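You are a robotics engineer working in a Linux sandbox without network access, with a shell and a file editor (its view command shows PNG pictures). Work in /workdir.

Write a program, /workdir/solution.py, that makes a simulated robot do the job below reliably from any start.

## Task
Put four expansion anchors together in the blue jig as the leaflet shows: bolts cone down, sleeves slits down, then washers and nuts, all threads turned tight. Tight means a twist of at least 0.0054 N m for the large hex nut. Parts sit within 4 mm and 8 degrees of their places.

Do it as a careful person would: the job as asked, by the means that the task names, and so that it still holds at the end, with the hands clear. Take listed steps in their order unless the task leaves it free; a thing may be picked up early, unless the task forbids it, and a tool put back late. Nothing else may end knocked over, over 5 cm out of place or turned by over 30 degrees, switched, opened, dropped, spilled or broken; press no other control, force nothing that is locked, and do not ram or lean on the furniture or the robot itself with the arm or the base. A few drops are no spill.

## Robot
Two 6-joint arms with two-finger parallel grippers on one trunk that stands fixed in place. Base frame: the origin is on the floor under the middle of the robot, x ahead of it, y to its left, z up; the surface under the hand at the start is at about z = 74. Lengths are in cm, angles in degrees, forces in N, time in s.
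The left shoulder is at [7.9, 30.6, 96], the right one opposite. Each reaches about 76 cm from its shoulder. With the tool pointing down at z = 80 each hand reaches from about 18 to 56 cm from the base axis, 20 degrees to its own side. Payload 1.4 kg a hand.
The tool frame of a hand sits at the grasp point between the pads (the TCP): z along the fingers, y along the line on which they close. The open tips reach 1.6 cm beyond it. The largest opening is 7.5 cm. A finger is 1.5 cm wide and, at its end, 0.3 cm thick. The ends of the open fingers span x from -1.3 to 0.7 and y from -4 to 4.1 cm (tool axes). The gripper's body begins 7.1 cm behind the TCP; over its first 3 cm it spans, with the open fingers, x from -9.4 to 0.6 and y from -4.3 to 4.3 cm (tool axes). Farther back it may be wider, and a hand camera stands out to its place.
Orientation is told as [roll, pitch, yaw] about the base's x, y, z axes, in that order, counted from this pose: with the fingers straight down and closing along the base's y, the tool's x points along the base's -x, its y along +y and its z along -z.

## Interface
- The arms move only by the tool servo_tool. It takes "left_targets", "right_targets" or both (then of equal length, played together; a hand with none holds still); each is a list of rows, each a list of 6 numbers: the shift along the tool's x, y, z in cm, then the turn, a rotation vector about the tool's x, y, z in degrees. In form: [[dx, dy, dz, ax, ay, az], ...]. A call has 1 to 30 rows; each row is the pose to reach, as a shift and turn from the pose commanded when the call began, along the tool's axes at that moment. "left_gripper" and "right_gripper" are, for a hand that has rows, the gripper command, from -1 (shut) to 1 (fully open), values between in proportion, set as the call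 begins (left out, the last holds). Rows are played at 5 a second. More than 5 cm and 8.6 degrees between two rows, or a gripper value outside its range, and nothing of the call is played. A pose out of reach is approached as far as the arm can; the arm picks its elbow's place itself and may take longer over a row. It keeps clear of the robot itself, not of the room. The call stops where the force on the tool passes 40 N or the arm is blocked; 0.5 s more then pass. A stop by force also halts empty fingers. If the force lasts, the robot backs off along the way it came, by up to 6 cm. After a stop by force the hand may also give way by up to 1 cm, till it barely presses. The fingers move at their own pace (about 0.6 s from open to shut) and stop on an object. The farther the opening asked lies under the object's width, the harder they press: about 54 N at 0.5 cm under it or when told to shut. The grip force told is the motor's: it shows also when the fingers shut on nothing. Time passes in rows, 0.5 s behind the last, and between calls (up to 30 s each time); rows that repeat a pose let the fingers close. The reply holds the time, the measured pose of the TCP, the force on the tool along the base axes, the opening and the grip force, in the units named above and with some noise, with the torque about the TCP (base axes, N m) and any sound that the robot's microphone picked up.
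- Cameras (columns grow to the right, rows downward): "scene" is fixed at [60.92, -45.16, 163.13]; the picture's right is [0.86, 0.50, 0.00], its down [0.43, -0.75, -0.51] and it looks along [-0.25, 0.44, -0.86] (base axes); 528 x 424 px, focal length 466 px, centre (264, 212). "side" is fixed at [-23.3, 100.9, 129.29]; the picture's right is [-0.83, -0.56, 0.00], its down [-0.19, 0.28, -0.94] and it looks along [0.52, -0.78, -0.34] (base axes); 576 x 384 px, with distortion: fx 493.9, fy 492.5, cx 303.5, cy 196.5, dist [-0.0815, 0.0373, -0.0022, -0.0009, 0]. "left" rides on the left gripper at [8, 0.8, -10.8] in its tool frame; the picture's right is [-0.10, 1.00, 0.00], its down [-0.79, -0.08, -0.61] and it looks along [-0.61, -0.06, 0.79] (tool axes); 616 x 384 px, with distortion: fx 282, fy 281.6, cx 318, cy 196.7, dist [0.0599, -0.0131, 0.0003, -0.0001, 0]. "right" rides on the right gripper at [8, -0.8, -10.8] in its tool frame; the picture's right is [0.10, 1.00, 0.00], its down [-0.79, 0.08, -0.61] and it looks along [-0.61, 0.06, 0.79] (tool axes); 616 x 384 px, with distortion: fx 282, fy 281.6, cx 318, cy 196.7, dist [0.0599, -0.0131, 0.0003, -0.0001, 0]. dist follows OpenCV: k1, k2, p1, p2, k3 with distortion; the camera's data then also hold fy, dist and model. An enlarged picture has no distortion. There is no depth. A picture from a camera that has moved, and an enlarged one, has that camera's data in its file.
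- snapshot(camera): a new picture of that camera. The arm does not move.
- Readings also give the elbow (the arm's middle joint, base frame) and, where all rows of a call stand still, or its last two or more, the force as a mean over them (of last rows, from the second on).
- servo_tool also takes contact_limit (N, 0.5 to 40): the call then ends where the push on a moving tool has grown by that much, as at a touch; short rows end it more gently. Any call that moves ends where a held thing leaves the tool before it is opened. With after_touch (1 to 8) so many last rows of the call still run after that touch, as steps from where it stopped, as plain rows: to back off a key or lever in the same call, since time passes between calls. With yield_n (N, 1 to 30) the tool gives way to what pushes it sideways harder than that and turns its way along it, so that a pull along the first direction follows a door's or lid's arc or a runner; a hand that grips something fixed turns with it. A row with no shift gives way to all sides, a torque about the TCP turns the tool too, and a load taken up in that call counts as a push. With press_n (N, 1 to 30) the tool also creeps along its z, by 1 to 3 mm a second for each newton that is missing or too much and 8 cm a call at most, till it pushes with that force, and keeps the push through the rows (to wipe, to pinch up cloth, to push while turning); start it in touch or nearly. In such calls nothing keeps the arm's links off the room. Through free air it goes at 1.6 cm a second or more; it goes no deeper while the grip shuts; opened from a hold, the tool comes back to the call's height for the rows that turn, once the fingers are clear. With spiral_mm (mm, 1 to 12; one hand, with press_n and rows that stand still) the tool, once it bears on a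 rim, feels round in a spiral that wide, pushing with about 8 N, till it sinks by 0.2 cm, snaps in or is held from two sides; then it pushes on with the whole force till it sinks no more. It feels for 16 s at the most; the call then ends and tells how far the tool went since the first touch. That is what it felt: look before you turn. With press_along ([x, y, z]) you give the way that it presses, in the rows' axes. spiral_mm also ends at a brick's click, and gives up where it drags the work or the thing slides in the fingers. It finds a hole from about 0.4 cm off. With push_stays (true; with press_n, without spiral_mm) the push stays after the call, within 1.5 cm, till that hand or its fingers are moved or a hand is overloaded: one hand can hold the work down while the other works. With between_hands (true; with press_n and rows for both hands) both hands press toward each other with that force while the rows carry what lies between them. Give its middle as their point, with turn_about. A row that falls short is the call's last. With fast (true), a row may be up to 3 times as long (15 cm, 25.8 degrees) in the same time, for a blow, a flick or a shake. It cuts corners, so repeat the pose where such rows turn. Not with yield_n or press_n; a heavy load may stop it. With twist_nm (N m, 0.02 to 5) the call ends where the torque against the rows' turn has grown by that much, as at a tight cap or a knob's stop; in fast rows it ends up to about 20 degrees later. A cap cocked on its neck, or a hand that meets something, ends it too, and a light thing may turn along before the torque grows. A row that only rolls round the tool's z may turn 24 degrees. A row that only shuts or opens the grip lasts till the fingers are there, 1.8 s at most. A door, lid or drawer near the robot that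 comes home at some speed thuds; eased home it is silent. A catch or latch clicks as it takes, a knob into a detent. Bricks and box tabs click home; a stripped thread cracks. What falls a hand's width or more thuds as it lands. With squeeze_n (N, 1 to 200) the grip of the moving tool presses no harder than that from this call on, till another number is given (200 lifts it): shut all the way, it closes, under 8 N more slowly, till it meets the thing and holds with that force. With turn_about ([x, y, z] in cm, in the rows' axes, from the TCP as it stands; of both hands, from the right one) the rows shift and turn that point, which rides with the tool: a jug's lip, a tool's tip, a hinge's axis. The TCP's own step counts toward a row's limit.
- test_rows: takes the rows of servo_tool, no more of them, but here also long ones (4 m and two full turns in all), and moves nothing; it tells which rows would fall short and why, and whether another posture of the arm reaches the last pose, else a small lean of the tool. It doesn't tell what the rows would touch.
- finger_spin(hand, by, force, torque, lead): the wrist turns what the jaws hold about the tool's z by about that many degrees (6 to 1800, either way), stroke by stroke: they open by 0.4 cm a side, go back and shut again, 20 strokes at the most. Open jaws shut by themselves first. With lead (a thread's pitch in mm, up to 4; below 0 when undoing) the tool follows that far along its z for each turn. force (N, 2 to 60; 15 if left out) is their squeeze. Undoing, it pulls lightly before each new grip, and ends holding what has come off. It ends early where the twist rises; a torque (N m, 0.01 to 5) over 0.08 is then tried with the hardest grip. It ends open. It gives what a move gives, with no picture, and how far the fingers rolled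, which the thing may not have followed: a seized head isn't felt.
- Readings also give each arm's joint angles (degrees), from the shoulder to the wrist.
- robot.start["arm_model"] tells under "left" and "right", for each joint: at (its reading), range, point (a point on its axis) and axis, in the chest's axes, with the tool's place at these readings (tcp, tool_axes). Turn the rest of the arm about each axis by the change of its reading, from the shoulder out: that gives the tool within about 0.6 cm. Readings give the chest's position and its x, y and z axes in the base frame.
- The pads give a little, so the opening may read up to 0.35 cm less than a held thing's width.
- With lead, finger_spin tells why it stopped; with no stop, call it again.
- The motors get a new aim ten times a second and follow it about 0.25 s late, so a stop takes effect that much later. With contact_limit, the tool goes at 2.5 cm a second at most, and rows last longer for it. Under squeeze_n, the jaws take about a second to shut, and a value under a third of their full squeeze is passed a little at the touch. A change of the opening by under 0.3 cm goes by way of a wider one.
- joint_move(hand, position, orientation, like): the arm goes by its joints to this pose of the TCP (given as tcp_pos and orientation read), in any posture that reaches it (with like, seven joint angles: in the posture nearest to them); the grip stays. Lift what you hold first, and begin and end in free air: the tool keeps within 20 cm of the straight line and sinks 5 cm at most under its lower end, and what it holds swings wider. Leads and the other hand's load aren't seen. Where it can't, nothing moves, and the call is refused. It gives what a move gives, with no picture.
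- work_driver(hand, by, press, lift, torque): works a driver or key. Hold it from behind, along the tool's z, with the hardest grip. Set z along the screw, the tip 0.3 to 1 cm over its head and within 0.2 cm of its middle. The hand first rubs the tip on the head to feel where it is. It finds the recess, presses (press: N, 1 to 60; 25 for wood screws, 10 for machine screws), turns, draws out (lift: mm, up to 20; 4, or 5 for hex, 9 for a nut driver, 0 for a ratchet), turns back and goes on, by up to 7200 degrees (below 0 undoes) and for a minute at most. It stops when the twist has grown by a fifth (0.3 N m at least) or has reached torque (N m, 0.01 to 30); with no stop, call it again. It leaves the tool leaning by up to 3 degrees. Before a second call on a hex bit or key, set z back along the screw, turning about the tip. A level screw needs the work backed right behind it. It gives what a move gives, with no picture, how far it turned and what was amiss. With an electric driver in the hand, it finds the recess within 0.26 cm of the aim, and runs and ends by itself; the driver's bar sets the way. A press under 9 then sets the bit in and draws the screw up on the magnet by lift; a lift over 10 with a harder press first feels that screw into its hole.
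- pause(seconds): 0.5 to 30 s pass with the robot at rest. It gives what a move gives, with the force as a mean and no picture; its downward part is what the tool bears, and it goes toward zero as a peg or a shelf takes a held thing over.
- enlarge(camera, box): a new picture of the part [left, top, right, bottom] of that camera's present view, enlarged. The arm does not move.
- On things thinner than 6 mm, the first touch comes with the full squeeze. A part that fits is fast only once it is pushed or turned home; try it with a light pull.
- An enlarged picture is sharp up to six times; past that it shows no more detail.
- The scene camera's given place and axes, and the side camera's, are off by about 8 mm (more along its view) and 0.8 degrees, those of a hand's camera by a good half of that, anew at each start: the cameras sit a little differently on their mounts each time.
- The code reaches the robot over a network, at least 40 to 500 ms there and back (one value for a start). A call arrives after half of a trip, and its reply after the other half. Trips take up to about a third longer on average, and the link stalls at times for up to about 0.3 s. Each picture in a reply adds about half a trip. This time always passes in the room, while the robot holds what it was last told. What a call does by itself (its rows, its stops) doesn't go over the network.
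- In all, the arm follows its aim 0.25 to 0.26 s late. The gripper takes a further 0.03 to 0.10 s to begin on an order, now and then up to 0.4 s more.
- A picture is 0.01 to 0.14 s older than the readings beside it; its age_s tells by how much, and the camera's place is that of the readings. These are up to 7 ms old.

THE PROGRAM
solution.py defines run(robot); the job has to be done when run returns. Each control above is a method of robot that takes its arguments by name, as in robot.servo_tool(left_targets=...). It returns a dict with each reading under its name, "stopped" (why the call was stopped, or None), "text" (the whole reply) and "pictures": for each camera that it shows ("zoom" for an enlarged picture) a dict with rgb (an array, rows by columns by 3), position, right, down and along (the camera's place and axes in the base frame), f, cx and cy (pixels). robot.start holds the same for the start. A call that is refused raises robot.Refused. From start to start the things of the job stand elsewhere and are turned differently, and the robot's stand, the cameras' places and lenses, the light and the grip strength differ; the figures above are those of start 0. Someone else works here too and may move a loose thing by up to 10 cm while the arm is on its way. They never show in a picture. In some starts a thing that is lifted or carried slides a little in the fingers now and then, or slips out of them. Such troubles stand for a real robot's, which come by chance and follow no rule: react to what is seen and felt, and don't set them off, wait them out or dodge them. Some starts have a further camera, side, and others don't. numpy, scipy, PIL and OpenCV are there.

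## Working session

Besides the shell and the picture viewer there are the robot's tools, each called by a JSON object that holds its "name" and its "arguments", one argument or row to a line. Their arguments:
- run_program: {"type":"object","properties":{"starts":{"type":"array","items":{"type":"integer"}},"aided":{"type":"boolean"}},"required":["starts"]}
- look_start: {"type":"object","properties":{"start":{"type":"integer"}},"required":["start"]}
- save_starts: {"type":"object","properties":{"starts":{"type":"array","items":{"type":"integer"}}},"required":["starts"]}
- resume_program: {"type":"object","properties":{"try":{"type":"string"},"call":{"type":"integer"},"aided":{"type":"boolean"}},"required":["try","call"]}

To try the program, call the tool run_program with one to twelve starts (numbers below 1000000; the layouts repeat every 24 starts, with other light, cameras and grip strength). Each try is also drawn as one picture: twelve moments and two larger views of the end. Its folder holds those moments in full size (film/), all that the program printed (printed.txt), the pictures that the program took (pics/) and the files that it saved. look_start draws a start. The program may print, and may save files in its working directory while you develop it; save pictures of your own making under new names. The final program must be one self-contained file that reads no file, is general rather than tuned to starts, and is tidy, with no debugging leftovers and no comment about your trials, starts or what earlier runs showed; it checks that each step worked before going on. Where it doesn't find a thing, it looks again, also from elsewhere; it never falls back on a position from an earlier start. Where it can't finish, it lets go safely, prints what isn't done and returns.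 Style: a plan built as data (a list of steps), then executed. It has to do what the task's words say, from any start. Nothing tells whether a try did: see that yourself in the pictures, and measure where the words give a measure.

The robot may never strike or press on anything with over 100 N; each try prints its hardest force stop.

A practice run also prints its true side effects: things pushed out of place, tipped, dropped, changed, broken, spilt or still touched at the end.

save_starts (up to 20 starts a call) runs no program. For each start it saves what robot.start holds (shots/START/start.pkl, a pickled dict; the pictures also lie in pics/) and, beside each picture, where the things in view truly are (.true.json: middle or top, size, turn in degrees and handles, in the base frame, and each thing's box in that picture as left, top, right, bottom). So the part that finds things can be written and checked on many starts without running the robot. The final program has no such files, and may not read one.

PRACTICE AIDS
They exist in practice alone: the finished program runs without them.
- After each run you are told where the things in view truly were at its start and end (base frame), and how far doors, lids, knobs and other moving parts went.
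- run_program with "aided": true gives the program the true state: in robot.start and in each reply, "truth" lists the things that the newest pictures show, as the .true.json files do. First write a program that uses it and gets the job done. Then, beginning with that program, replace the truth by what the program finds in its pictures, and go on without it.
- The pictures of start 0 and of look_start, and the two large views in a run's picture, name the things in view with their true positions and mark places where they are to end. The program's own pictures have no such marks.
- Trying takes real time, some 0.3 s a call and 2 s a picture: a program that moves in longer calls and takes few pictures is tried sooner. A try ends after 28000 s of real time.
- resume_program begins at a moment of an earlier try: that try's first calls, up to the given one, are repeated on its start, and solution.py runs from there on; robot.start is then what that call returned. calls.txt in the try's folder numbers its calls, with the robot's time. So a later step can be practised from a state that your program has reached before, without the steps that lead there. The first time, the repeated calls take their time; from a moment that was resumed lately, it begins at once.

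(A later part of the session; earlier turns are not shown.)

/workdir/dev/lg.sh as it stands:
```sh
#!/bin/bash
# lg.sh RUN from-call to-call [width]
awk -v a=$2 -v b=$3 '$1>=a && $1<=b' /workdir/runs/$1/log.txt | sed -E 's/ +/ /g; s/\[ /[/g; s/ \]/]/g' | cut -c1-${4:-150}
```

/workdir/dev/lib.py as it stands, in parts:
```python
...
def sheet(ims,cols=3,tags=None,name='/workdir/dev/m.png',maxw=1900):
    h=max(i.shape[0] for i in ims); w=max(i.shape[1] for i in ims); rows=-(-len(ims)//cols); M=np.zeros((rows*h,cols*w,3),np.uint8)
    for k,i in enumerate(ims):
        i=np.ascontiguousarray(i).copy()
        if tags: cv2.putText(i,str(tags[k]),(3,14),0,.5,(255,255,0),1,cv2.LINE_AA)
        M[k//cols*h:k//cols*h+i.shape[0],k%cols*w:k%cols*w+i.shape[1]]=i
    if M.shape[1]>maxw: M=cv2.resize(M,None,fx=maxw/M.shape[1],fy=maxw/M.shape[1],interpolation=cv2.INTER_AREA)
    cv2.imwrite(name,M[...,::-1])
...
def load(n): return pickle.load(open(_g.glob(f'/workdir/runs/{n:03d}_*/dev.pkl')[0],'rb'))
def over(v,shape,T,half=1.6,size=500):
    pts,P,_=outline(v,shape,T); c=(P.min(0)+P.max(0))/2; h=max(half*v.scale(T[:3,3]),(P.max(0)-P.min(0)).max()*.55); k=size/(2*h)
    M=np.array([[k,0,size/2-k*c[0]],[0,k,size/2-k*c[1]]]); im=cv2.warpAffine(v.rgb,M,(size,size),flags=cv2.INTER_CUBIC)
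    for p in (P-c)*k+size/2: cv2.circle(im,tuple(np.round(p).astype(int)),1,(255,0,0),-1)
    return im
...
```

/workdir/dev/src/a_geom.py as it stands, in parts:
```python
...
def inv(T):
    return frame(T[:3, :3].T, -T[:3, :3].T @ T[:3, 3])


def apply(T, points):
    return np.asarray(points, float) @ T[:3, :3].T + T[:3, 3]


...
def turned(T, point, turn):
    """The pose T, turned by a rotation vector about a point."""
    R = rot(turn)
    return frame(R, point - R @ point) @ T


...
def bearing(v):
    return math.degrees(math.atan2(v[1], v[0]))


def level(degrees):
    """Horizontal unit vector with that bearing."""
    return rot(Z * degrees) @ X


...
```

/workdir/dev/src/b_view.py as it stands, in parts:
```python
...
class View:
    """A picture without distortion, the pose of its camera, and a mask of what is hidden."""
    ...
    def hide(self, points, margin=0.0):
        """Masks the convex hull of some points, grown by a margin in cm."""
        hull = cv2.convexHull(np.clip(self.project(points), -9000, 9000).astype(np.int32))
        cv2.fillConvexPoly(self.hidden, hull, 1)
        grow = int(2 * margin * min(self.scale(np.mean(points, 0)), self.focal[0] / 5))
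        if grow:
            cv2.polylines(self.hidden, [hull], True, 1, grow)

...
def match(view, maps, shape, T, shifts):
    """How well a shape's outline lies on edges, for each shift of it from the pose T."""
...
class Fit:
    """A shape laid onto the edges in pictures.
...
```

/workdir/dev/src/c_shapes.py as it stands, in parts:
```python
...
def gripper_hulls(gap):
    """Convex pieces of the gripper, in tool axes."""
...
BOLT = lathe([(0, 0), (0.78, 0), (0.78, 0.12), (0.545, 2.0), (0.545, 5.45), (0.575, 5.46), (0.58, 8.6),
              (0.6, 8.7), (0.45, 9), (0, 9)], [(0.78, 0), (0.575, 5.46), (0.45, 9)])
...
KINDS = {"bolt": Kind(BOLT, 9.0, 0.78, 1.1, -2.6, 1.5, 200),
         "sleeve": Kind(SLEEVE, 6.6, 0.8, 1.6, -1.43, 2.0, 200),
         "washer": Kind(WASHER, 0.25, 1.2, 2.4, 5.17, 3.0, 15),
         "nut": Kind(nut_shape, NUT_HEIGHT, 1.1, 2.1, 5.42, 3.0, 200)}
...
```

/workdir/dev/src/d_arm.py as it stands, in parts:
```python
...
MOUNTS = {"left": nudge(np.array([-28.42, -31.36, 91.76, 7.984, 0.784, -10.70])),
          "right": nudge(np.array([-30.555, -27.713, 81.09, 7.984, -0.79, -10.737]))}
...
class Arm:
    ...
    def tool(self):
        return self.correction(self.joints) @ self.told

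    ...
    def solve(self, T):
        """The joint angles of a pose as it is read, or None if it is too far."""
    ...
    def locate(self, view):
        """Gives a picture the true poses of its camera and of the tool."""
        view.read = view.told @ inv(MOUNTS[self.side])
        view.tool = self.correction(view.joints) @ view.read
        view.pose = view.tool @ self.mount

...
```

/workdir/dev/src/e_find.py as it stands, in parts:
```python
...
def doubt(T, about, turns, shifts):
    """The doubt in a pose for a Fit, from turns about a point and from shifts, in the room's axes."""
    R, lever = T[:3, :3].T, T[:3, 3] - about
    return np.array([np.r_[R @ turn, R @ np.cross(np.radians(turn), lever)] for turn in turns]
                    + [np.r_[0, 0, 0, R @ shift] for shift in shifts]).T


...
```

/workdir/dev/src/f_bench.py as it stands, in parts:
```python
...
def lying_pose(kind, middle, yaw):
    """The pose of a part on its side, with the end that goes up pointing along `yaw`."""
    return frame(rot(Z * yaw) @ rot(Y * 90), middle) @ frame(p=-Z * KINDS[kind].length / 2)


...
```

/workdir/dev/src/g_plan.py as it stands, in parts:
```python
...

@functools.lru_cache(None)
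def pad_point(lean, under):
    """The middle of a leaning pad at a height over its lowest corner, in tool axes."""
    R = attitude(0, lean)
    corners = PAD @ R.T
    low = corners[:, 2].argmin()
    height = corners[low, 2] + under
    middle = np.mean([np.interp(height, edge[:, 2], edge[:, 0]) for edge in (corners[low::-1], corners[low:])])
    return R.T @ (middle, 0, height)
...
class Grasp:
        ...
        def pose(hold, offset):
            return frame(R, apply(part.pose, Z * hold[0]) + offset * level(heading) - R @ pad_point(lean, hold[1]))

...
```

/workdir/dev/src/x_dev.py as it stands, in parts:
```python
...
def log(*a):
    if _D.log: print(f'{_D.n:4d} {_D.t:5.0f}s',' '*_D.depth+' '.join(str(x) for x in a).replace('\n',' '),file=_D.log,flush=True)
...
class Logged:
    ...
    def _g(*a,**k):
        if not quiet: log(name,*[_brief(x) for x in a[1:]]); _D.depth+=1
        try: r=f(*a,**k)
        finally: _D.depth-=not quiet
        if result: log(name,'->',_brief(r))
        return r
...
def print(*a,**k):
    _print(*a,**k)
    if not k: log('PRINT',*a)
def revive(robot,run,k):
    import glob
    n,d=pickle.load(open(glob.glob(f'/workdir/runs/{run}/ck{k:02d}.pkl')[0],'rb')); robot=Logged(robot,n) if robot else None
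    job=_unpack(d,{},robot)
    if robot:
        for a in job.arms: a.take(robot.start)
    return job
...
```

View /workdir/dev/m.png

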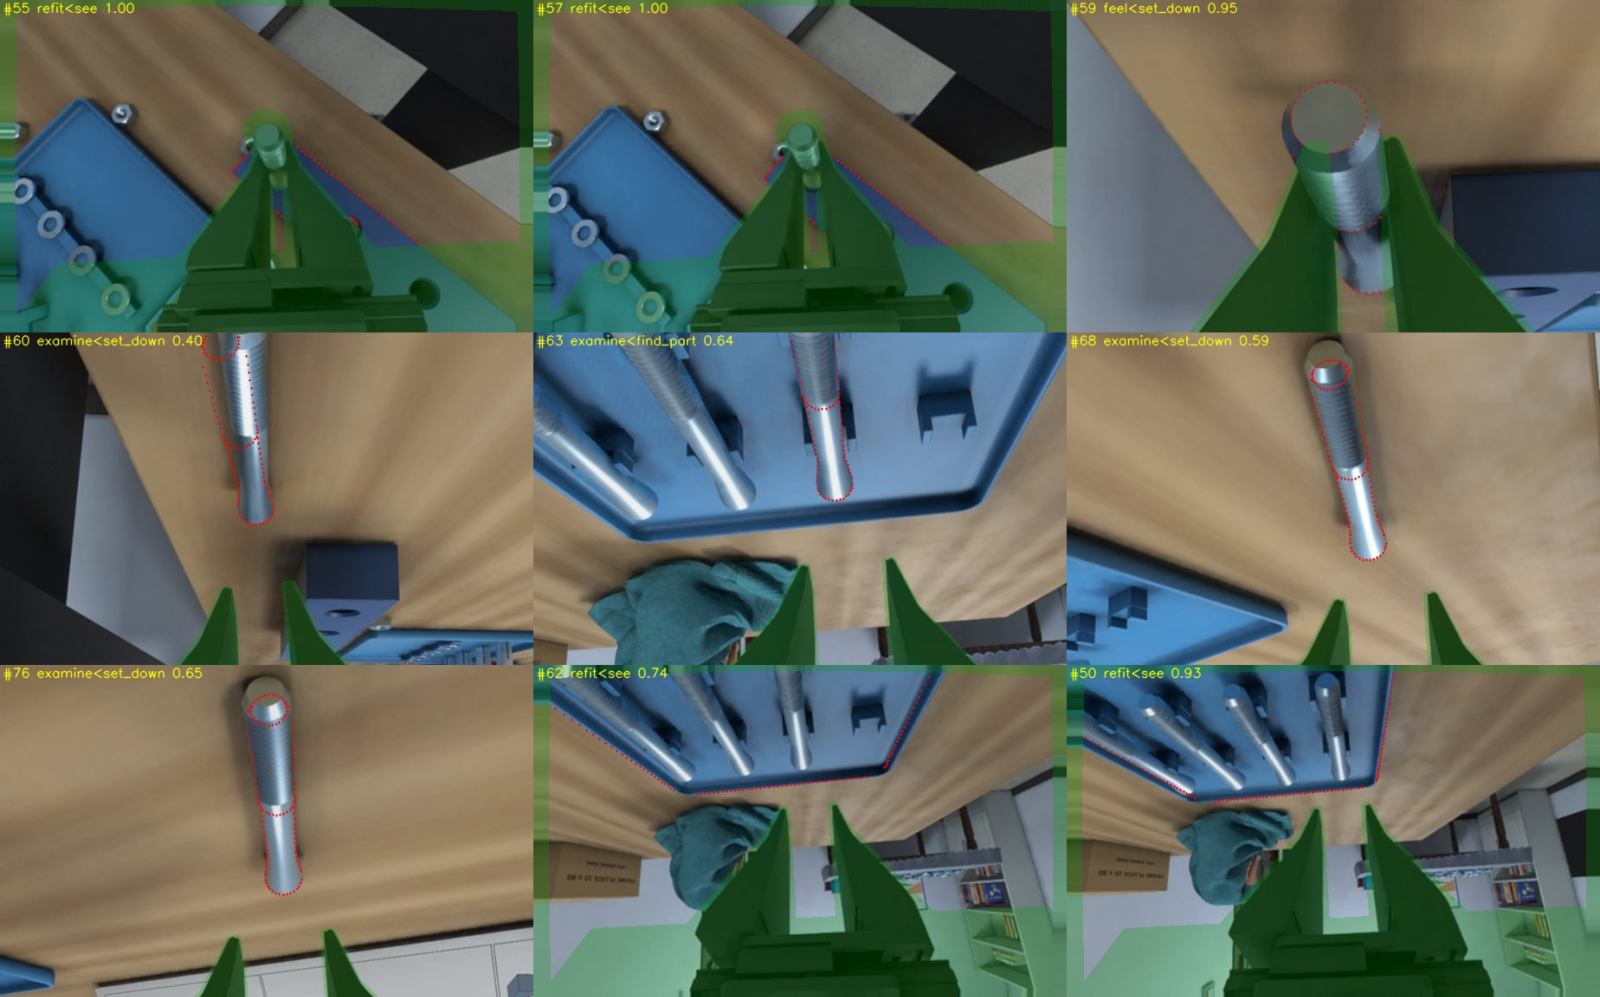

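```bash
cd /workdir && cat dev/lib.py; cat dev/fits.py; ls runs/019_start1/pics | sed -n '150,160p'; bash dev/lg.sh 019_start2 60 125 130 | grep -v -E "\. (settle|line<pick)|examine<spot 0\.[0-3]|scan|fly"
```

```text
import glob as _g
for _f in sorted(_g.glob('/workdir/dev/src/[a-x]_*.py')): exec(compile(open(_f).read(),_f,'exec'))
class FakeRobot:
    def __init__(s,n=0): s.start=pickle.load(open(f'/workdir/shots/{n}/start.pkl','rb'))
def unkeep(d):
    v=View.__new__(View); v.__dict__.update(d['view']); v.image=cv2.GaussianBlur(v.rgb.astype(np.float32),(0,0),.8); h,w=v.rgb.shape[:2]; v.hidden=np.unpackbits(d['hidden'])[:h*w].reshape(h,w).copy(); return v
def draw(v,shape=None,T=None,im=None,col=(255,255,0)):
    im=v.rgb.copy() if im is None else im
    if shape is not None:
        for p in outline(v,shape,T)[1]: cv2.circle(im,tuple(np.round(p).astype(int)),0 if v.focal[0]<400 else 1,col,-1)
    return im
def sheet(ims,cols=3,tags=None,name='/workdir/dev/m.png',maxw=1900):
    h=max(i.shape[0] for i in ims); w=max(i.shape[1] for i in ims); rows=-(-len(ims)//cols); M=np.zeros((rows*h,cols*w,3),np.uint8)
    for k,i in enumerate(ims):
        i=np.ascontiguousarray(i).copy()
        if tags: cv2.putText(i,str(tags[k]),(3,14),0,.5,(255,255,0),1,cv2.LINE_AA)
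        M[k//cols*h:k//cols*h+i.shape[0],k%cols*w:k%cols*w+i.shape[1]]=i
    if M.shape[1]>maxw: M=cv2.resize(M,None,fx=maxw/M.shape[1],fy=maxw/M.shape[1],interpolation=cv2.INTER_AREA)
    cv2.imwrite(name,M[...,::-1])
def unwrap(v,T,z0,z1,w=1.5,s=100,grid=.2):
    e=apply(inv(T),v.eye); t=unit(np.array([-e[1],e[0],0]))
    r,z=np.meshgrid(np.arange(-w*s,w*s+1)/s,np.arange(z1*s,z0*s,-1)/s)
    im=v.sample(v.project(apply(T,r[...,None]*t+z[...,None]*Z)),v.rgb.astype(np.float32)).clip(0,255).astype(np.uint8)
    for zz in np.arange(np.ceil(z0*2)/2,z1,.5):
        y=int(round((z1-zz)*s)); cv2.putText(im,f'{zz:.1f}',(0,y+4),0,.35,(255,255,0))
        for rr in np.arange(-int(w/grid),int(w/grid)+1)*grid: cv2.circle(im,(int(round((rr+w)*s)),y),1 if abs(rr)<.01 else 0,(255,0,0),-1)
    return im
def load(n): return pickle.load(open(_g.glob(f'/workdir/runs/{n:03d}_*/dev.pkl')[0],'rb'))
def over(v,shape,T,half=1.6,size=500):
    pts,P,_=outline(v,shape,T); c=(P.min(0)+P.max(0))/2; h=max(half*v.scale(T[:3,3]),(P.max(0)-P.min(0)).max()*.55); k=size/(2*h)
    M=np.array([[k,0,size/2-k*c[0]],[0,k,size/2-k*c[1]]]); im=cv2.warpAffine(v.rgb,M,(size,size),flags=cv2.INTER_CUBIC)
    for p in (P-c)*k+size/2: cv2.circle(im,tuple(np.round(p).astype(int)),1,(255,0,0),-1)
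    return im
def misfit(v,shape,T):
    pts,P,N=outline(v,shape,T); o,s=nearest_edges(v,P,N,4); return np.mean(np.where(s>2,np.minimum(abs(o),2),2))
def tune(make,p0,items,spread,step=.02):
    p=np.array(p0,float); Ts=[T for v,T in items]
    def cost(p):
        sh=make(*p); fs=[Fit(v,sh,T,spread,(2,2)) for (v,_),T in zip(items,Ts)]
        return np.mean([misfit(v,sh,f.pose) for (v,_),f in zip(items,fs)]),[f.pose for f in fs]
    c,Ts=cost(p)
    for st in(step,step,step/2,step/2,step/4):
        for k in range(len(p)):
            for d in(st,-st):
                while True:
                    q=p.copy(); q[k]+=d; c2,T2=cost(q)
                    if c2<c-1e-3: p,c,Ts=q,c2,T2
                    else: break
    return p,c,Ts
import sys,glob,cv2,numpy as np
d=glob.glob(f'/workdir/runs/{sys.argv[1]}*')[0]; ks=[]
for a in sys.argv[2:]:
    if a[0]=='p': ks+=sorted(glob.glob(f'{d}/pics/{int(a[1:]):03d}_*.png'))
    else: ks+=[f'{d}/fits/{k:04d}.jpg' for k in (range(int(a.split('-')[0]),int(a.split('-')[1])+1) if '-' in a else [int(a)])]
ims=[cv2.resize(cv2.imread(k),(616,384)) for k in ks]; c=min(len(ims),2 if len(ims)==4 else 3 if len(ims)<10 else 4); r=-(-len(ims)//c); M=np.zeros((r*384,c*616,3),np.uint8)
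for k,i in enumerate(ims): M[k//c*384:k//c*384+384,k%c*616:k%c*616+616]=i
if M.shape[1]>1600: M=cv2.resize(M,None,fx=1600/M.shape[1],fy=1600/M.shape[1],interpolation=cv2.INTER_AREA)
cv2.imwrite('/workdir/dev/m.png',M)
213_zoom.png
216_left.json
216_left.png
217_zoom.json
217_zoom.png
221_zoom.json
221_zoom.png
228_left.json
228_left.png
229_zoom.json
229_zoom.png
 62 144s fit#40 examine<pick 0.93 n132 at [32.41 11.54 74.07] yaw 9 tilt 0.1 s0.51
 65 148s grip 0.0 -> 2.08 at [32.19 11.82 75.94] lag [-0.1 0.03 -0.1]
 66 150s set_down left False ((40.49, 12.20, 0.09, -1.00), (39.29, 12.30, 0.09, -1.00), (38.09, 12.39, 0.08, -1.00), (36.88, 12.49
 68 153s fit#41 feel<set_down 0.97 n117 at [48.59 9.73 77.3] yaw -25 tilt 0.7 s0.38
 68 153s felt shift [-0.07 -0. -0.11] turn [-0.17 -0.07 -0.1]
 69 155s . line<set_down 4 to [48.47 10.45 76.63] off [0.01 -0.07 0.3] 0.5deg F [-1.6 1.5 0.2] g2.08 
 70 157s . line<set_down 4 to [48.47 10.45 75.43] off [-0.01 -0.01 0.49] 0.2deg F [0.8 0.8 1.9] g2.08 
 70 157s release left
 71 158s grip 3.5 -> 3.50 at [48.55 10.36 75.9] lag [0. 0. 0.]
 72 160s . line<release 5 to [48.55 10.36 79.2] off [-0.06 -0.07 -0.19] 0.3deg F [3.7 -1.7 -0.9] g3.50 
 73 160s fit#42 examine<set_down 0.89 n132 at [48.42 9.92 74.08] yaw -25 tilt 0.1 s0.47
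 73 160s pick nut@[29.05 2.5 74.53]
 73 160s choose -> grasp(left [29. 2.82 75.83]h-81l-0 gap 3.7 cost 0.1)
 75 168s fit#43 examine<find_part 0.00 n111 at [30.66 0.98 74.03] yaw -33 tilt 0.0 s0.09
 75 168s PRINT fetch jig: the nut is no longer where it was
 76 170s grip 4.7 -> 4.69 at [28.91 2.89 80.34] lag [0. 0. 0.]
 76 170s slide function
 76 170s pick nut@[28.11 -7.69 74.47]
 76 170s choose -> grasp(left [27.98 -7.7 75.77]h-172l-0 gap 3.7 cost 2.0)
 78 181s fit#44 refit<see 0.94 n52 at [38.89 -13.25 74.02] yaw 1 tilt 0.1 s0.33
 79 181s fit#45 examine<find_part 0.93 n138 at [27.71 -8.64 74.08] yaw -32 tilt 0.2 s0.47
 79 181s choose -> grasp(left [27.58 -8.65 75.88]h-172l-0 gap 3.7 cost 1.6)
 82 187s fit#46 examine<pick 0.89 n138 at [27.62 -8.67 74.19] yaw -33 tilt 0.1 s0.42
 87 194s grip 0.0 -> 1.80 at [27.48 -8.75 76.06] lag [-0.12 0.08 -0.15]
 88 196s set_down left False ((40.49, 12.20, 0.09, -1.00), (39.29, 12.30, 0.09, -1.00), (38.09, 12.39, 0.08, -1.00), (36.88, 12.49
 90 199s fit#47 feel<set_down 0.69 n96 at [48.51 2.44 77.32] yaw 17 tilt 1.0 s0.29
 90 199s fit#48 feel<set_down 0.65 n97 at [48.59 2.55 77.48] yaw 17 tilt 0.8 s0.28
 90 199s felt shift [-0.06 -0.01 -0.12] turn [0.05 -0.84 -0.02]
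 91 202s . line<set_down 4 to [48.42 2.37 76.53] off [0.06 0.01 0.21] 0.3deg F [0.1 -0.4 -0.6] g1.79 
 92 203s . line<set_down 4 to [48.42 2.37 75.33] off [0.53 -0.34 0.96] 1.7deg F [0.3 -1.1 3.2] g1.79 
 92 203s release left
 93 205s grip 3.5 -> 3.48 at [48.88 2.03 76.28] lag [0. 0. 0.]
 94 207s . line<release 5 to [48.88 2.03 79.69] off [-0.08 0.07 -0.2] 0.2deg F [-0.1 1.2 -0.4] g3.49 
 95 207s fit#49 examine<set_down 0.95 n138 at [48.99 2.09 74.08] yaw 29 tilt 0.1 s0.51
 97 215s fit#50 refit<see 0.94 n180 at [40.51 11.92 77.35] yaw -85 tilt 0.1 s0.52
 98 217s . line<slide 5 to [40.45 12.61 79.75] off [0.02 -0.05 0.23] 0.5deg F [0.5 0. 1.6] g7.52 
 99 219s . line<slide 5 to [40.45 12.61 76.75] off [0.11 -0.07 0.19] 0.5deg F [-0.1 -0.3 0.2] g7.52 
 101 222s grip 0.0 -> 4.98 at [40.46 12.61 76.7] lag [-0.1 0.06 -0.16]
 102 224s . line<drag 6 to [40.46 12.61 81.2] off [-0.03 0.03 -4.09] 0.3deg F [1.8 -0.9 -18.7] g4.97 
 103 227s . drag<slide 12 to [34.43 13.37 81.2] off [0.78 -0.46 -4.06] 1.8deg F [3.8 -0.9 -22.6] g4.97 
 104 230s . drag<slide 12 to [26.76 14.22 81.2] off [-1.09 0.13 -3.62] 3.4deg F [1.3 -0.4 -30.3] g4.97 
 105 233s . drag<slide 12 to [24.37 10.72 81.2] off [-1.01 0.08 -3.23] 2.7deg F [-0.6 0.5 -28.4] g4.97 
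 106 236s . drag<slide 12 to [25.28 3.55 81.2] off [-0.92 1.23 -3.59] 3.4deg F [-0.9 2.7 -21.] g4.97 
 107 239s . drag<slide 10 to [25.84 -3.06 81.2] off [-0.83 2.81 -3.54] 6.4deg F [-0.7 4.7 -17.6] g4.97 
 108 240s . drag<slide 2 to [25.82 -4.27 81.2] off [-0.75 3.1 -3.52] 6.9deg F [0.1 4.6 -15.7] g4.97 
 109 242s . drag<slide 2 to [25.76 -4.92 81.2] off [-0.67 3.23 -3.54] 7.3deg F [-1.1 5.5 -14.7] g4.97 
 110 244s . line<drag 10 to [25.11 -1.75 76.7] off [-0.11 0.22 0.55] 1.5deg F [0.5 -1.8 4.8] g4.97 
 111 246s grip 7.5 -> 7.45 at [25.03 -2.01 76.96] lag [-0.1 0.06 -0.16]
 112 248s . line<slide 8 to [25.03 -2.01 85.96] off [-0.03 0.15 -0.47] 0.5deg F [0.5 0. -0.4] g7.45 
 113 248s fit#51 refit<see 0.95 n178 at [24.9 -2.2 77.86] yaw -88 tilt 1.8 s0.42
 113 248s circle left jig@[24.9 -2.2 77.4] 2
 115 252s fit#52 refit<see 0.81 n204 at [25.13 -1.94 77.89] yaw 92 tilt 1.7 s0.49
 117 256s fit#53 refit<see 0.85 n294 at [25.1 -2.16 77.8] yaw 92 tilt 1.4 s0.62
 117 256s calibrate -> (([40.54 12. 77.4]h95l-0, [39.67 43.81 74.]h179l-0, [39.37 -13.66 74.]h-180l-0, [25.1 -2.29 77.4]h-88l-0), 
 117 256s circle right jig@[25.1 -2.29 77.4] 3
 120 272s fit#54 refit<see 0.76 n246 at [24.94 -1.14 77.65] yaw 92 tilt 0.9 s0.58
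 122 276s fit#55 refit<see 0.87 n233 at [24.84 -1.05 77.76] yaw 92 tilt 1.2 s0.56
 124 282s fit#56 refit<see 0.89 n294 at [24.95 -0.97 77.67] yaw 92 tilt 0.8 s0.68
 124 282s calibrate -> (([39.58 -14.04 74.]h-179l-0, [40.79 11.02 77.4]h95l-0, [25.1 -2.29 77.4]h-88l-0), [1.74 1.85 2.12 1.47 1.1
 124 282s ===== step 2 ('fit', 'bolt', 0) real 474 cpu 74
 124 282s hunt bolt 1 (0, 50, -50)
 124 282s pick bolt@[46.27 43.73 76.] 0
 124 282s choose -> grasp(left [46.26 42.76 76.43]h89l40 gap 2.7 cost 0.4)
```

```bash
cd /workdir && cat >> dev/lib.py <<'E'
import json
def job_of(run,k):
    return revive(None,run,k)
def view_of(run,call,job,gap,side=None):
    f=sorted(_g.glob(f'/workdir/runs/{run}/pics/{call:03d}_*.json'))[0]; d=json.load(open(f)); d['rgb']=cv2.imread(f[:-4]+'png')[...,::-1].copy()
    v=View(d); arm=job.left if (side or f.split('_')[-1][:-5])=='left' else job.right
    v.joints=arm.solve(v.told@inv(MOUNTS[arm.side])); arm.locate(v)
    for hull in gripper_hulls(gap): v.hide(apply(v.tool,hull),0.06 if 'zoom' in f else 0.15)
    return v
E
cat > dev/t21.py <<'E'
exec(open('/workdir/dev/lib.py').read())
import re
items=[]
for run in('018_start0','019_start0','019_start1','019_start2'):
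    job=job_of(run,2); seen=set()
    for l in open(f'/workdir/runs/{run}/log.txt'):
        m=re.match(r' *(\d+) .*fit#(\d+) examine<(\w+) (\S+) n(\d+) at \[(.*?)\].*tilt (\S+)',l)
        if m and float(m[7])>80 and m[1] not in seen and m[3]!='spot':
            seen.add(m[1]); items.append((run,int(m[1]),m[3],float(m[4]),np.array(m[6].split(),float),job))
out=[]
for run,call,who,sc,p,job in items:
    try: v=view_of(run,call,job,2.7,'left')
    except Exception as e: print(run,call,e); continue
    out.append((run,call,who,sc,p,v))
print(len(out)); pickle.dump([(a,b,c,d,e,v.__dict__) for a,b,c,d,e,v in out],open('/workdir/dev/bolts.pkl','wb'))
sel=[o for o in out if o[3]<.68][:12]
sheet([o[5].rgb for o in sel],4,[f'{o[0]} {o[1]} {o[2]} {o[3]}' for o in sel],maxw=1700)
E
python3 dev/t21.py
```

```text
018_start0 116 list index out of range
018_start0 119 list index out of range
019_start0 104 list index out of range
019_start0 107 list index out of range
019_start0 127 list index out of range
019_start0 131 list index out of range
019_start0 134 list index out of range
019_start0 146 list index out of range
019_start0 153 list index out of range
019_start0 165 list index out of range
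019_start1 132 list index out of range
019_start1 135 list index out of range
019_start1 161 list index out of range
019_start1 165 list index out of range
019_start1 332 list index out of range
019_start1 433 unsupported operand type(s) for -: 'NoneType' and 'float'
019_start1 440 unsupported operand type(s) for -: 'NoneType' and 'float'
019_start2 128 list index out of range
019_start2 131 list index out of range
019_start2 162 list index out of range
019_start2 175 list index out of range
019_start2 180 list index out of range
019_start2 191 list index out of range
7
```

View /workdir/dev/m.png

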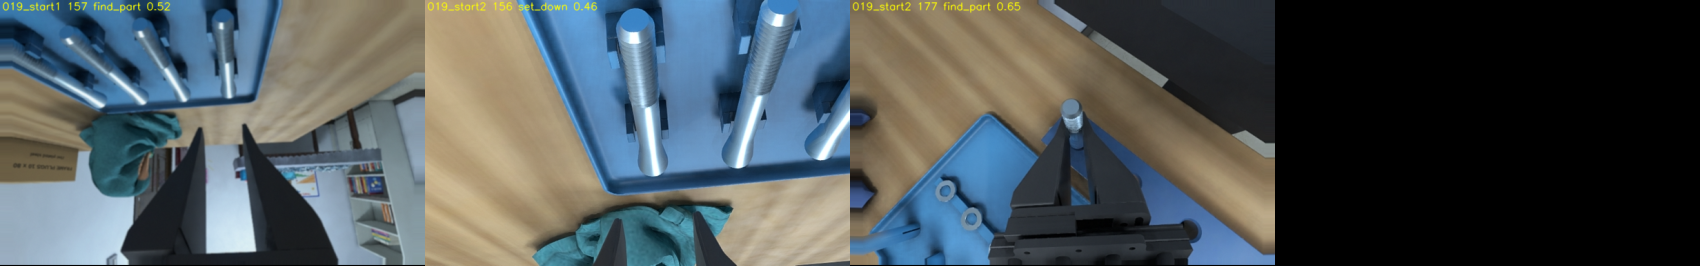

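```bash
cd /workdir && ls runs/019_start1/pics | head -12 | tr '\n' ' '; ls runs/019_start1/pics/*.png | wc -l; grep -c -E "snapshot|enlarge" runs/019_start1/calls.txt; ls runs/018_start0/pics | head -6 | tr '\n' ' '; ls runs/018_start0/pics/*.png | wc -l; grep -c -E "snapshot|enlarge" runs/018_start0/calls.txt; head -3 runs/018_start0/calls.txt; grep -E "snapshot|enlarge" runs/019_start1/calls.txt | awk '{printf $1" "}' | cut -c1-400; echo; ls runs/019_start1/pics/*.png | sed 's/.*\///; s/_.*//' | tr '\n' ' ' | cut -c1-480
```

```text
000_left.json 000_left.png 000_right.json 000_right.png 000_scene.json 000_scene.png 000_side.json 000_side.png 001_left.json 001_left.png 002_zoom.json 002_zoom.png 266
262
080_zoom.json 080_zoom.png 082_zoom.json 082_zoom.png 086_zoom.json 086_zoom.png 41
77
1 0.2 s snapshot
2 0.6 s enlarge
3 1.4 s snapshot
1 2 3 4 7 9 11 13 15 17 19 21 23 25 27 29 31 34 37 39 41 44 46 48 50 52 55 57 59 61 62 63 64 65 67 68 69 70 71 73 74 75 76 77 79 80 83 86 93 98 100 117 119 121 124 126 128 131 132 135 142 143 153 156 157 160 161 165 171 172 182 185 186 190 196 197 207 210 211 212 213 214 216 217 218 219 220 222 223 224 225 226 228 229 230 231 232 234 235 236 237 238 240 241 242 243 244 247 248 249 250 251 253 254 

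000 000 000 000 001 002 003 004 008 011 013 016 018 021 023 026 028 031 033 036 039 043 047 050 052 056 059 061 064 066 070 073 075 078 079 080 081 082 084 085 086 087 088 091 092 093 094 095 097 098 102 105 113 119 121 141 143 145 149 151 154 157 158 162 170 171 181 185 186 189 190 194 201 202 213 216 217 221 228 229 240 243 244 245 246 247 249 250 251 252 253 256 257 258 259 260 262 263 264 265 266 268 269 270 271 272 274 275 277 278 279 282 283 284 285 286 288 289 290 291 
```

```bash
cd /workdir && python3 - <<'E'
s=open('dev/lib.py').read()
s=s.replace("""    f=sorted(_g.glob(f'/workdir/runs/{run}/pics/{call:03d}_*.json'))[0]; d=""","""    f=pic_of(run,call); d=""")
s+='''
@functools.lru_cache(None)
def _pics(run):
    calls=[int(l.split()[0]) for l in open(f'/workdir/runs/{run}/calls.txt') if 'snapshot' in l or 'enlarge' in l]
    fs=sorted(_g.glob(f'/workdir/runs/{run}/pics/*.json'),key=lambda f:int(f.split('/')[-1].split('_')[0]))
    return dict(zip(calls[::-1],fs[::-1]))
def pic_of(run,call): return _pics(run)[call]
'''
open('dev/lib.py','w').write(s)
E
python3 dev/t21.py
```

```text
30
```

View /workdir/dev/m.png

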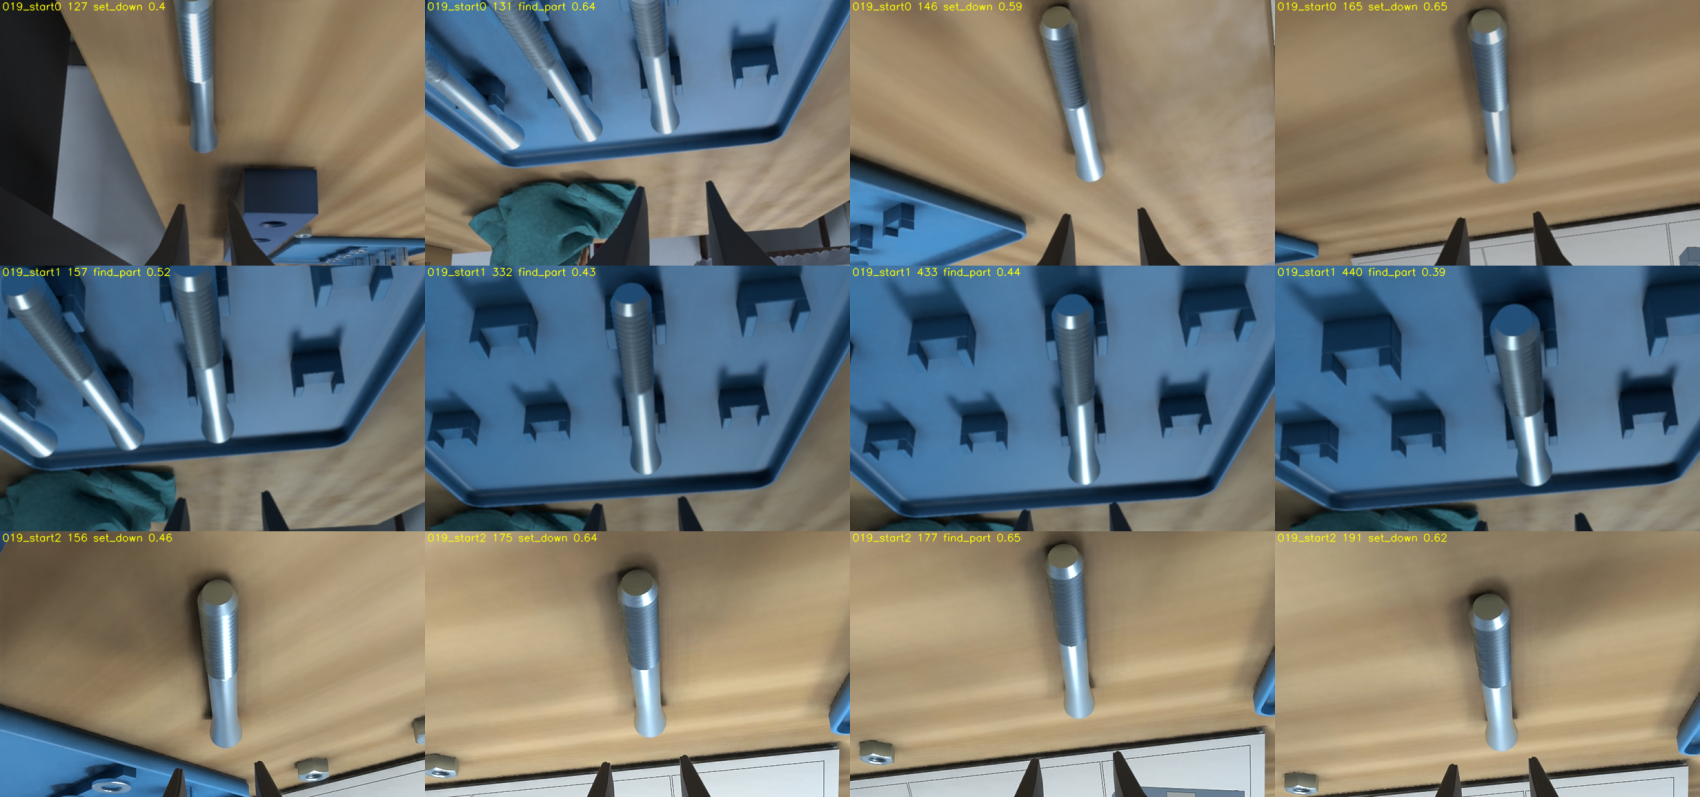

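```bash
cd /workdir && cat > dev/t22.py <<'E'
exec(open('/workdir/dev/lib.py').read())
rng=np.random.default_rng(0); kind=KINDS['bolt']
def ex(view,pose,reach,turn,tilt,zs,reaches,zr):
    middle=apply(pose,Z*4.5); res=[]
    for flip in(0,180):
        poses=[turned(pose,middle,Z*(yaw+flip)) for yaw in range(-turn,turn+1,3)]
        T=_search(view,kind.shape,poses,max(.06,reach/20),reach*X,reach*Y,*([zr*Z] if zr else []))[1]
        res.append(Fit(view,kind.shape,T,doubt(T,apply(T,Z*4.5),(tilt*X,tilt*Y,5*Z),(.4*X,.4*Y,zs*Z)),reaches))
    return res
ims=[]
for run,call,who,sc,p,d in pickle.load(open('/workdir/dev/bolts.pkl','rb')):
    v=View.__new__(View); v.__dict__.update(d); h=bearing(-v.tool[:3,0]); cr=p[2]>75.3 or (run=='019_start1')
    mid=np.r_[(v.tool[:3,3]+1.0*level(h))[:2],76. if cr else 74.68]
    T=lying_pose('bolt',mid,h+180)
    if not cr: T=turned(T,mid,level(h+270)*1.3)
    out=[]
    for a in((.5,.08,(5,4,3,2,2),0),(.5,.08,(9,7,5,4,3,2,2),0),(1.5,.2,(9,7,5,4,3,2,2),0),(1.5,.2,(12,9,7,5,4,3,2,2),0)):
        f=ex(v,T,1.6,9,*a); out.append(f'{f[0].score:.2f}/{f[1].score:.2f} z{apply(f[0].pose,Z*4.5)[2]:.2f} t{math.degrees(math.asin(f[0].pose[2,2])):4.1f}')
    print(run[3:],call,who[:4],sc,'|',' | '.join(out))
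    if f[0].score<.72: ims.append(over(v,BOLT,f[0].pose,size=420))
sheet(ims[:12],4)
E
python3 dev/t22.py
```

```text
_start0 116 find 0.78 | 0.77/0.37 z76.06 t-0.3 | 0.76/0.47 z76.06 t-0.3 | 0.79/0.47 z76.10 t-0.2 | 0.79/0.51 z76.10 t-0.1
_start0 119 pick 0.71 | 0.72/0.38 z76.06 t-0.4 | 0.72/0.37 z76.06 t-0.4 | 0.72/0.40 z76.08 t-0.3 | 0.72/0.39 z76.09 t-0.3
_start0 104 find 0.71 | 0.73/0.43 z76.09 t-0.6 | 0.71/0.44 z76.09 t-0.6 | 0.71/0.50 z76.12 t-0.5 | 0.75/0.45 z76.13 t-0.5
_start0 107 pick 0.77 | 0.78/0.46 z76.11 t-0.5 | 0.77/0.48 z76.11 t-0.5 | 0.78/0.44 z76.14 t-0.5 | 0.78/0.45 z76.14 t-0.5
_start0 127 set_ 0.4 | 0.68/0.40 z74.67 t-1.1 | 0.68/0.43 z74.67 t-1.1 | 0.75/0.42 z74.79 t-0.5 | 0.73/0.41 z74.78 t-0.5
_start0 131 find 0.64 | 0.52/0.42 z76.01 t-0.1 | 0.63/0.51 z75.99 t 0.1 | 0.78/0.55 z76.18 t 1.7 | 0.85/0.56 z76.18 t 0.9
_start0 134 pick 0.75 | 0.76/0.55 z76.10 t-0.5 | 0.76/0.51 z76.10 t-0.5 | 0.76/0.53 z76.11 t-0.5 | 0.75/0.58 z76.11 t-0.5
_start0 146 set_ 0.59 | 0.67/0.58 z74.78 t-2.0 | 0.74/0.58 z74.81 t-2.1 | 0.76/0.55 z74.87 t-2.1 | 0.76/0.58 z74.84 t-2.3
_start0 149 find 0.73 | 0.77/0.44 z76.07 t-0.4 | 0.81/0.42 z76.07 t-0.4 | 0.83/0.49 z76.15 t-0.4 | 0.83/0.60 z76.16 t-0.4
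_start0 153 pick 0.8 | 0.79/0.54 z76.05 t-0.5 | 0.78/0.58 z76.05 t-0.5 | 0.79/0.53 z76.05 t-0.5 | 0.79/0.54 z76.05 t-0.5
_start0 165 set_ 0.65 | 0.77/0.41 z74.78 t-2.2 | 0.76/0.39 z74.78 t-2.2 | 0.74/0.55 z74.78 t-2.3 | 0.75/0.47 z74.78 t-2.3
_start1 132 find 0.7 | 0.71/0.34 z76.08 t-0.6 | 0.72/0.35 z76.08 t-0.6 | 0.71/0.34 z76.09 t-0.6 | 0.73/0.33 z76.09 t-0.6
_start1 135 pick 0.73 | 0.70/0.41 z76.06 t-0.6 | 0.72/0.40 z76.07 t-0.6 | 0.75/0.39 z76.07 t-0.7 | 0.73/0.41 z76.07 t-0.7
_start1 157 find 0.52 | 0.51/0.35 z75.98 t 0.4 | 0.50/0.38 z75.97 t 0.4 | 0.77/0.35 z76.20 t 1.7 | 0.74/0.37 z76.19 t 1.6
_start1 161 find 0.77 | 0.79/0.37 z76.01 t 0.3 | 0.75/0.41 z76.05 t-0.3 | 0.87/0.44 z76.13 t-0.2 | 0.86/0.38 z76.13 t-0.1
_start1 165 pick 0.8 | 0.79/0.40 z76.01 t-0.5 | 0.78/0.41 z76.00 t-0.5 | 0.79/0.43 z75.99 t-0.7 | 0.78/0.38 z75.99 t-0.7
_start1 186 find 0.75 | 0.73/0.43 z76.02 t-0.1 | 0.74/0.48 z76.02 t-0.2 | 0.74/0.54 z76.01 t-0.3 | 0.75/0.54 z75.99 t-0.3
_start1 190 pick 0.73 | 0.71/0.43 z76.01 t-0.3 | 0.71/0.44 z76.00 t-0.3 | 0.74/0.37 z75.98 t-0.4 | 0.73/0.33 z75.98 t-0.4
_start1 332 find 0.43 | 0.79/0.51 z76.03 t-0.3 | 0.82/0.51 z76.04 t-0.2 | 0.77/0.49 z76.09 t-0.0 | 0.79/0.51 z76.09 t-0.0
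_start1 433 find 0.44 | 0.81/0.47 z76.04 t-0.2 | 0.81/0.50 z76.04 t-0.3 | 0.76/0.52 z76.14 t 0.2 | 0.77/0.56 z76.12 t 0.1
_start1 440 find 0.39 | 0.77/0.39 z76.08 t-0.7 | 0.75/0.50 z76.08 t-0.7 | 0.79/0.46 z76.10 t-0.7 | 0.77/0.51 z76.11 t-0.7
_start2 128 find 0.76 | 0.78/0.52 z76.12 t-1.0 | 0.73/0.53 z76.13 t-1.0 | 0.79/0.51 z76.15 t-1.0 | 0.78/0.52 z76.15 t-1.0
_start2 131 pick 0.84 | 0.81/0.46 z76.13 t-0.9 | 0.80/0.46 z76.13 t-0.9 | 0.84/0.44 z76.14 t-1.0 | 0.84/0.43 z76.14 t-1.0
_start2 156 set_ 0.46 | 0.55/0.50 z74.69 t-1.5 | 0.87/0.52 z74.71 t-1.7 | 0.87/0.53 z74.68 t-2.0 | 0.86/0.55 z74.69 t-2.0
_start2 159 find 0.81 | 0.80/0.56 z76.08 t-0.8 | 0.80/0.56 z76.08 t-0.8 | 0.80/0.55 z76.07 t-0.9 | 0.79/0.55 z76.07 t-1.0
_start2 162 pick 0.88 | 0.87/0.48 z76.08 t-0.8 | 0.88/0.49 z76.08 t-0.8 | 0.88/0.49 z76.08 t-0.9 | 0.87/0.47 z76.08 t-0.9
_start2 175 set_ 0.64 | 0.76/0.56 z74.75 t-2.0 | 0.75/0.65 z74.75 t-2.0 | 0.75/0.52 z74.74 t-2.1 | 0.74/0.57 z74.74 t-2.1
_start2 177 find 0.65 | 0.74/0.57 z74.75 t-2.0 | 0.74/0.55 z74.75 t-2.0 | 0.74/0.55 z74.73 t-2.2 | 0.73/0.52 z74.73 t-2.2
_start2 180 pick 0.73 | 0.89/0.47 z74.71 t-2.0 | 0.88/0.49 z74.71 t-2.0 | 0.90/0.53 z74.69 t-2.1 | 0.86/0.49 z74.70 t-2.1
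_start2 191 set_ 0.62 | 0.81/0.64 z74.75 t-2.0 | 0.81/0.61 z74.75 t-2.0 | 0.80/0.59 z74.74 t-2.1 | 0.80/0.59 z74.73 t-2.1Traceback (most recent call last):
  File "/workdir/dev/t22.py", line 21, in <module>
    sheet(ims[:12],4)
    ~~~~~^^^^^^^^^^^^
  File "<string>", line 13, in sheet
ValueError: max() iterable argument is empty
```

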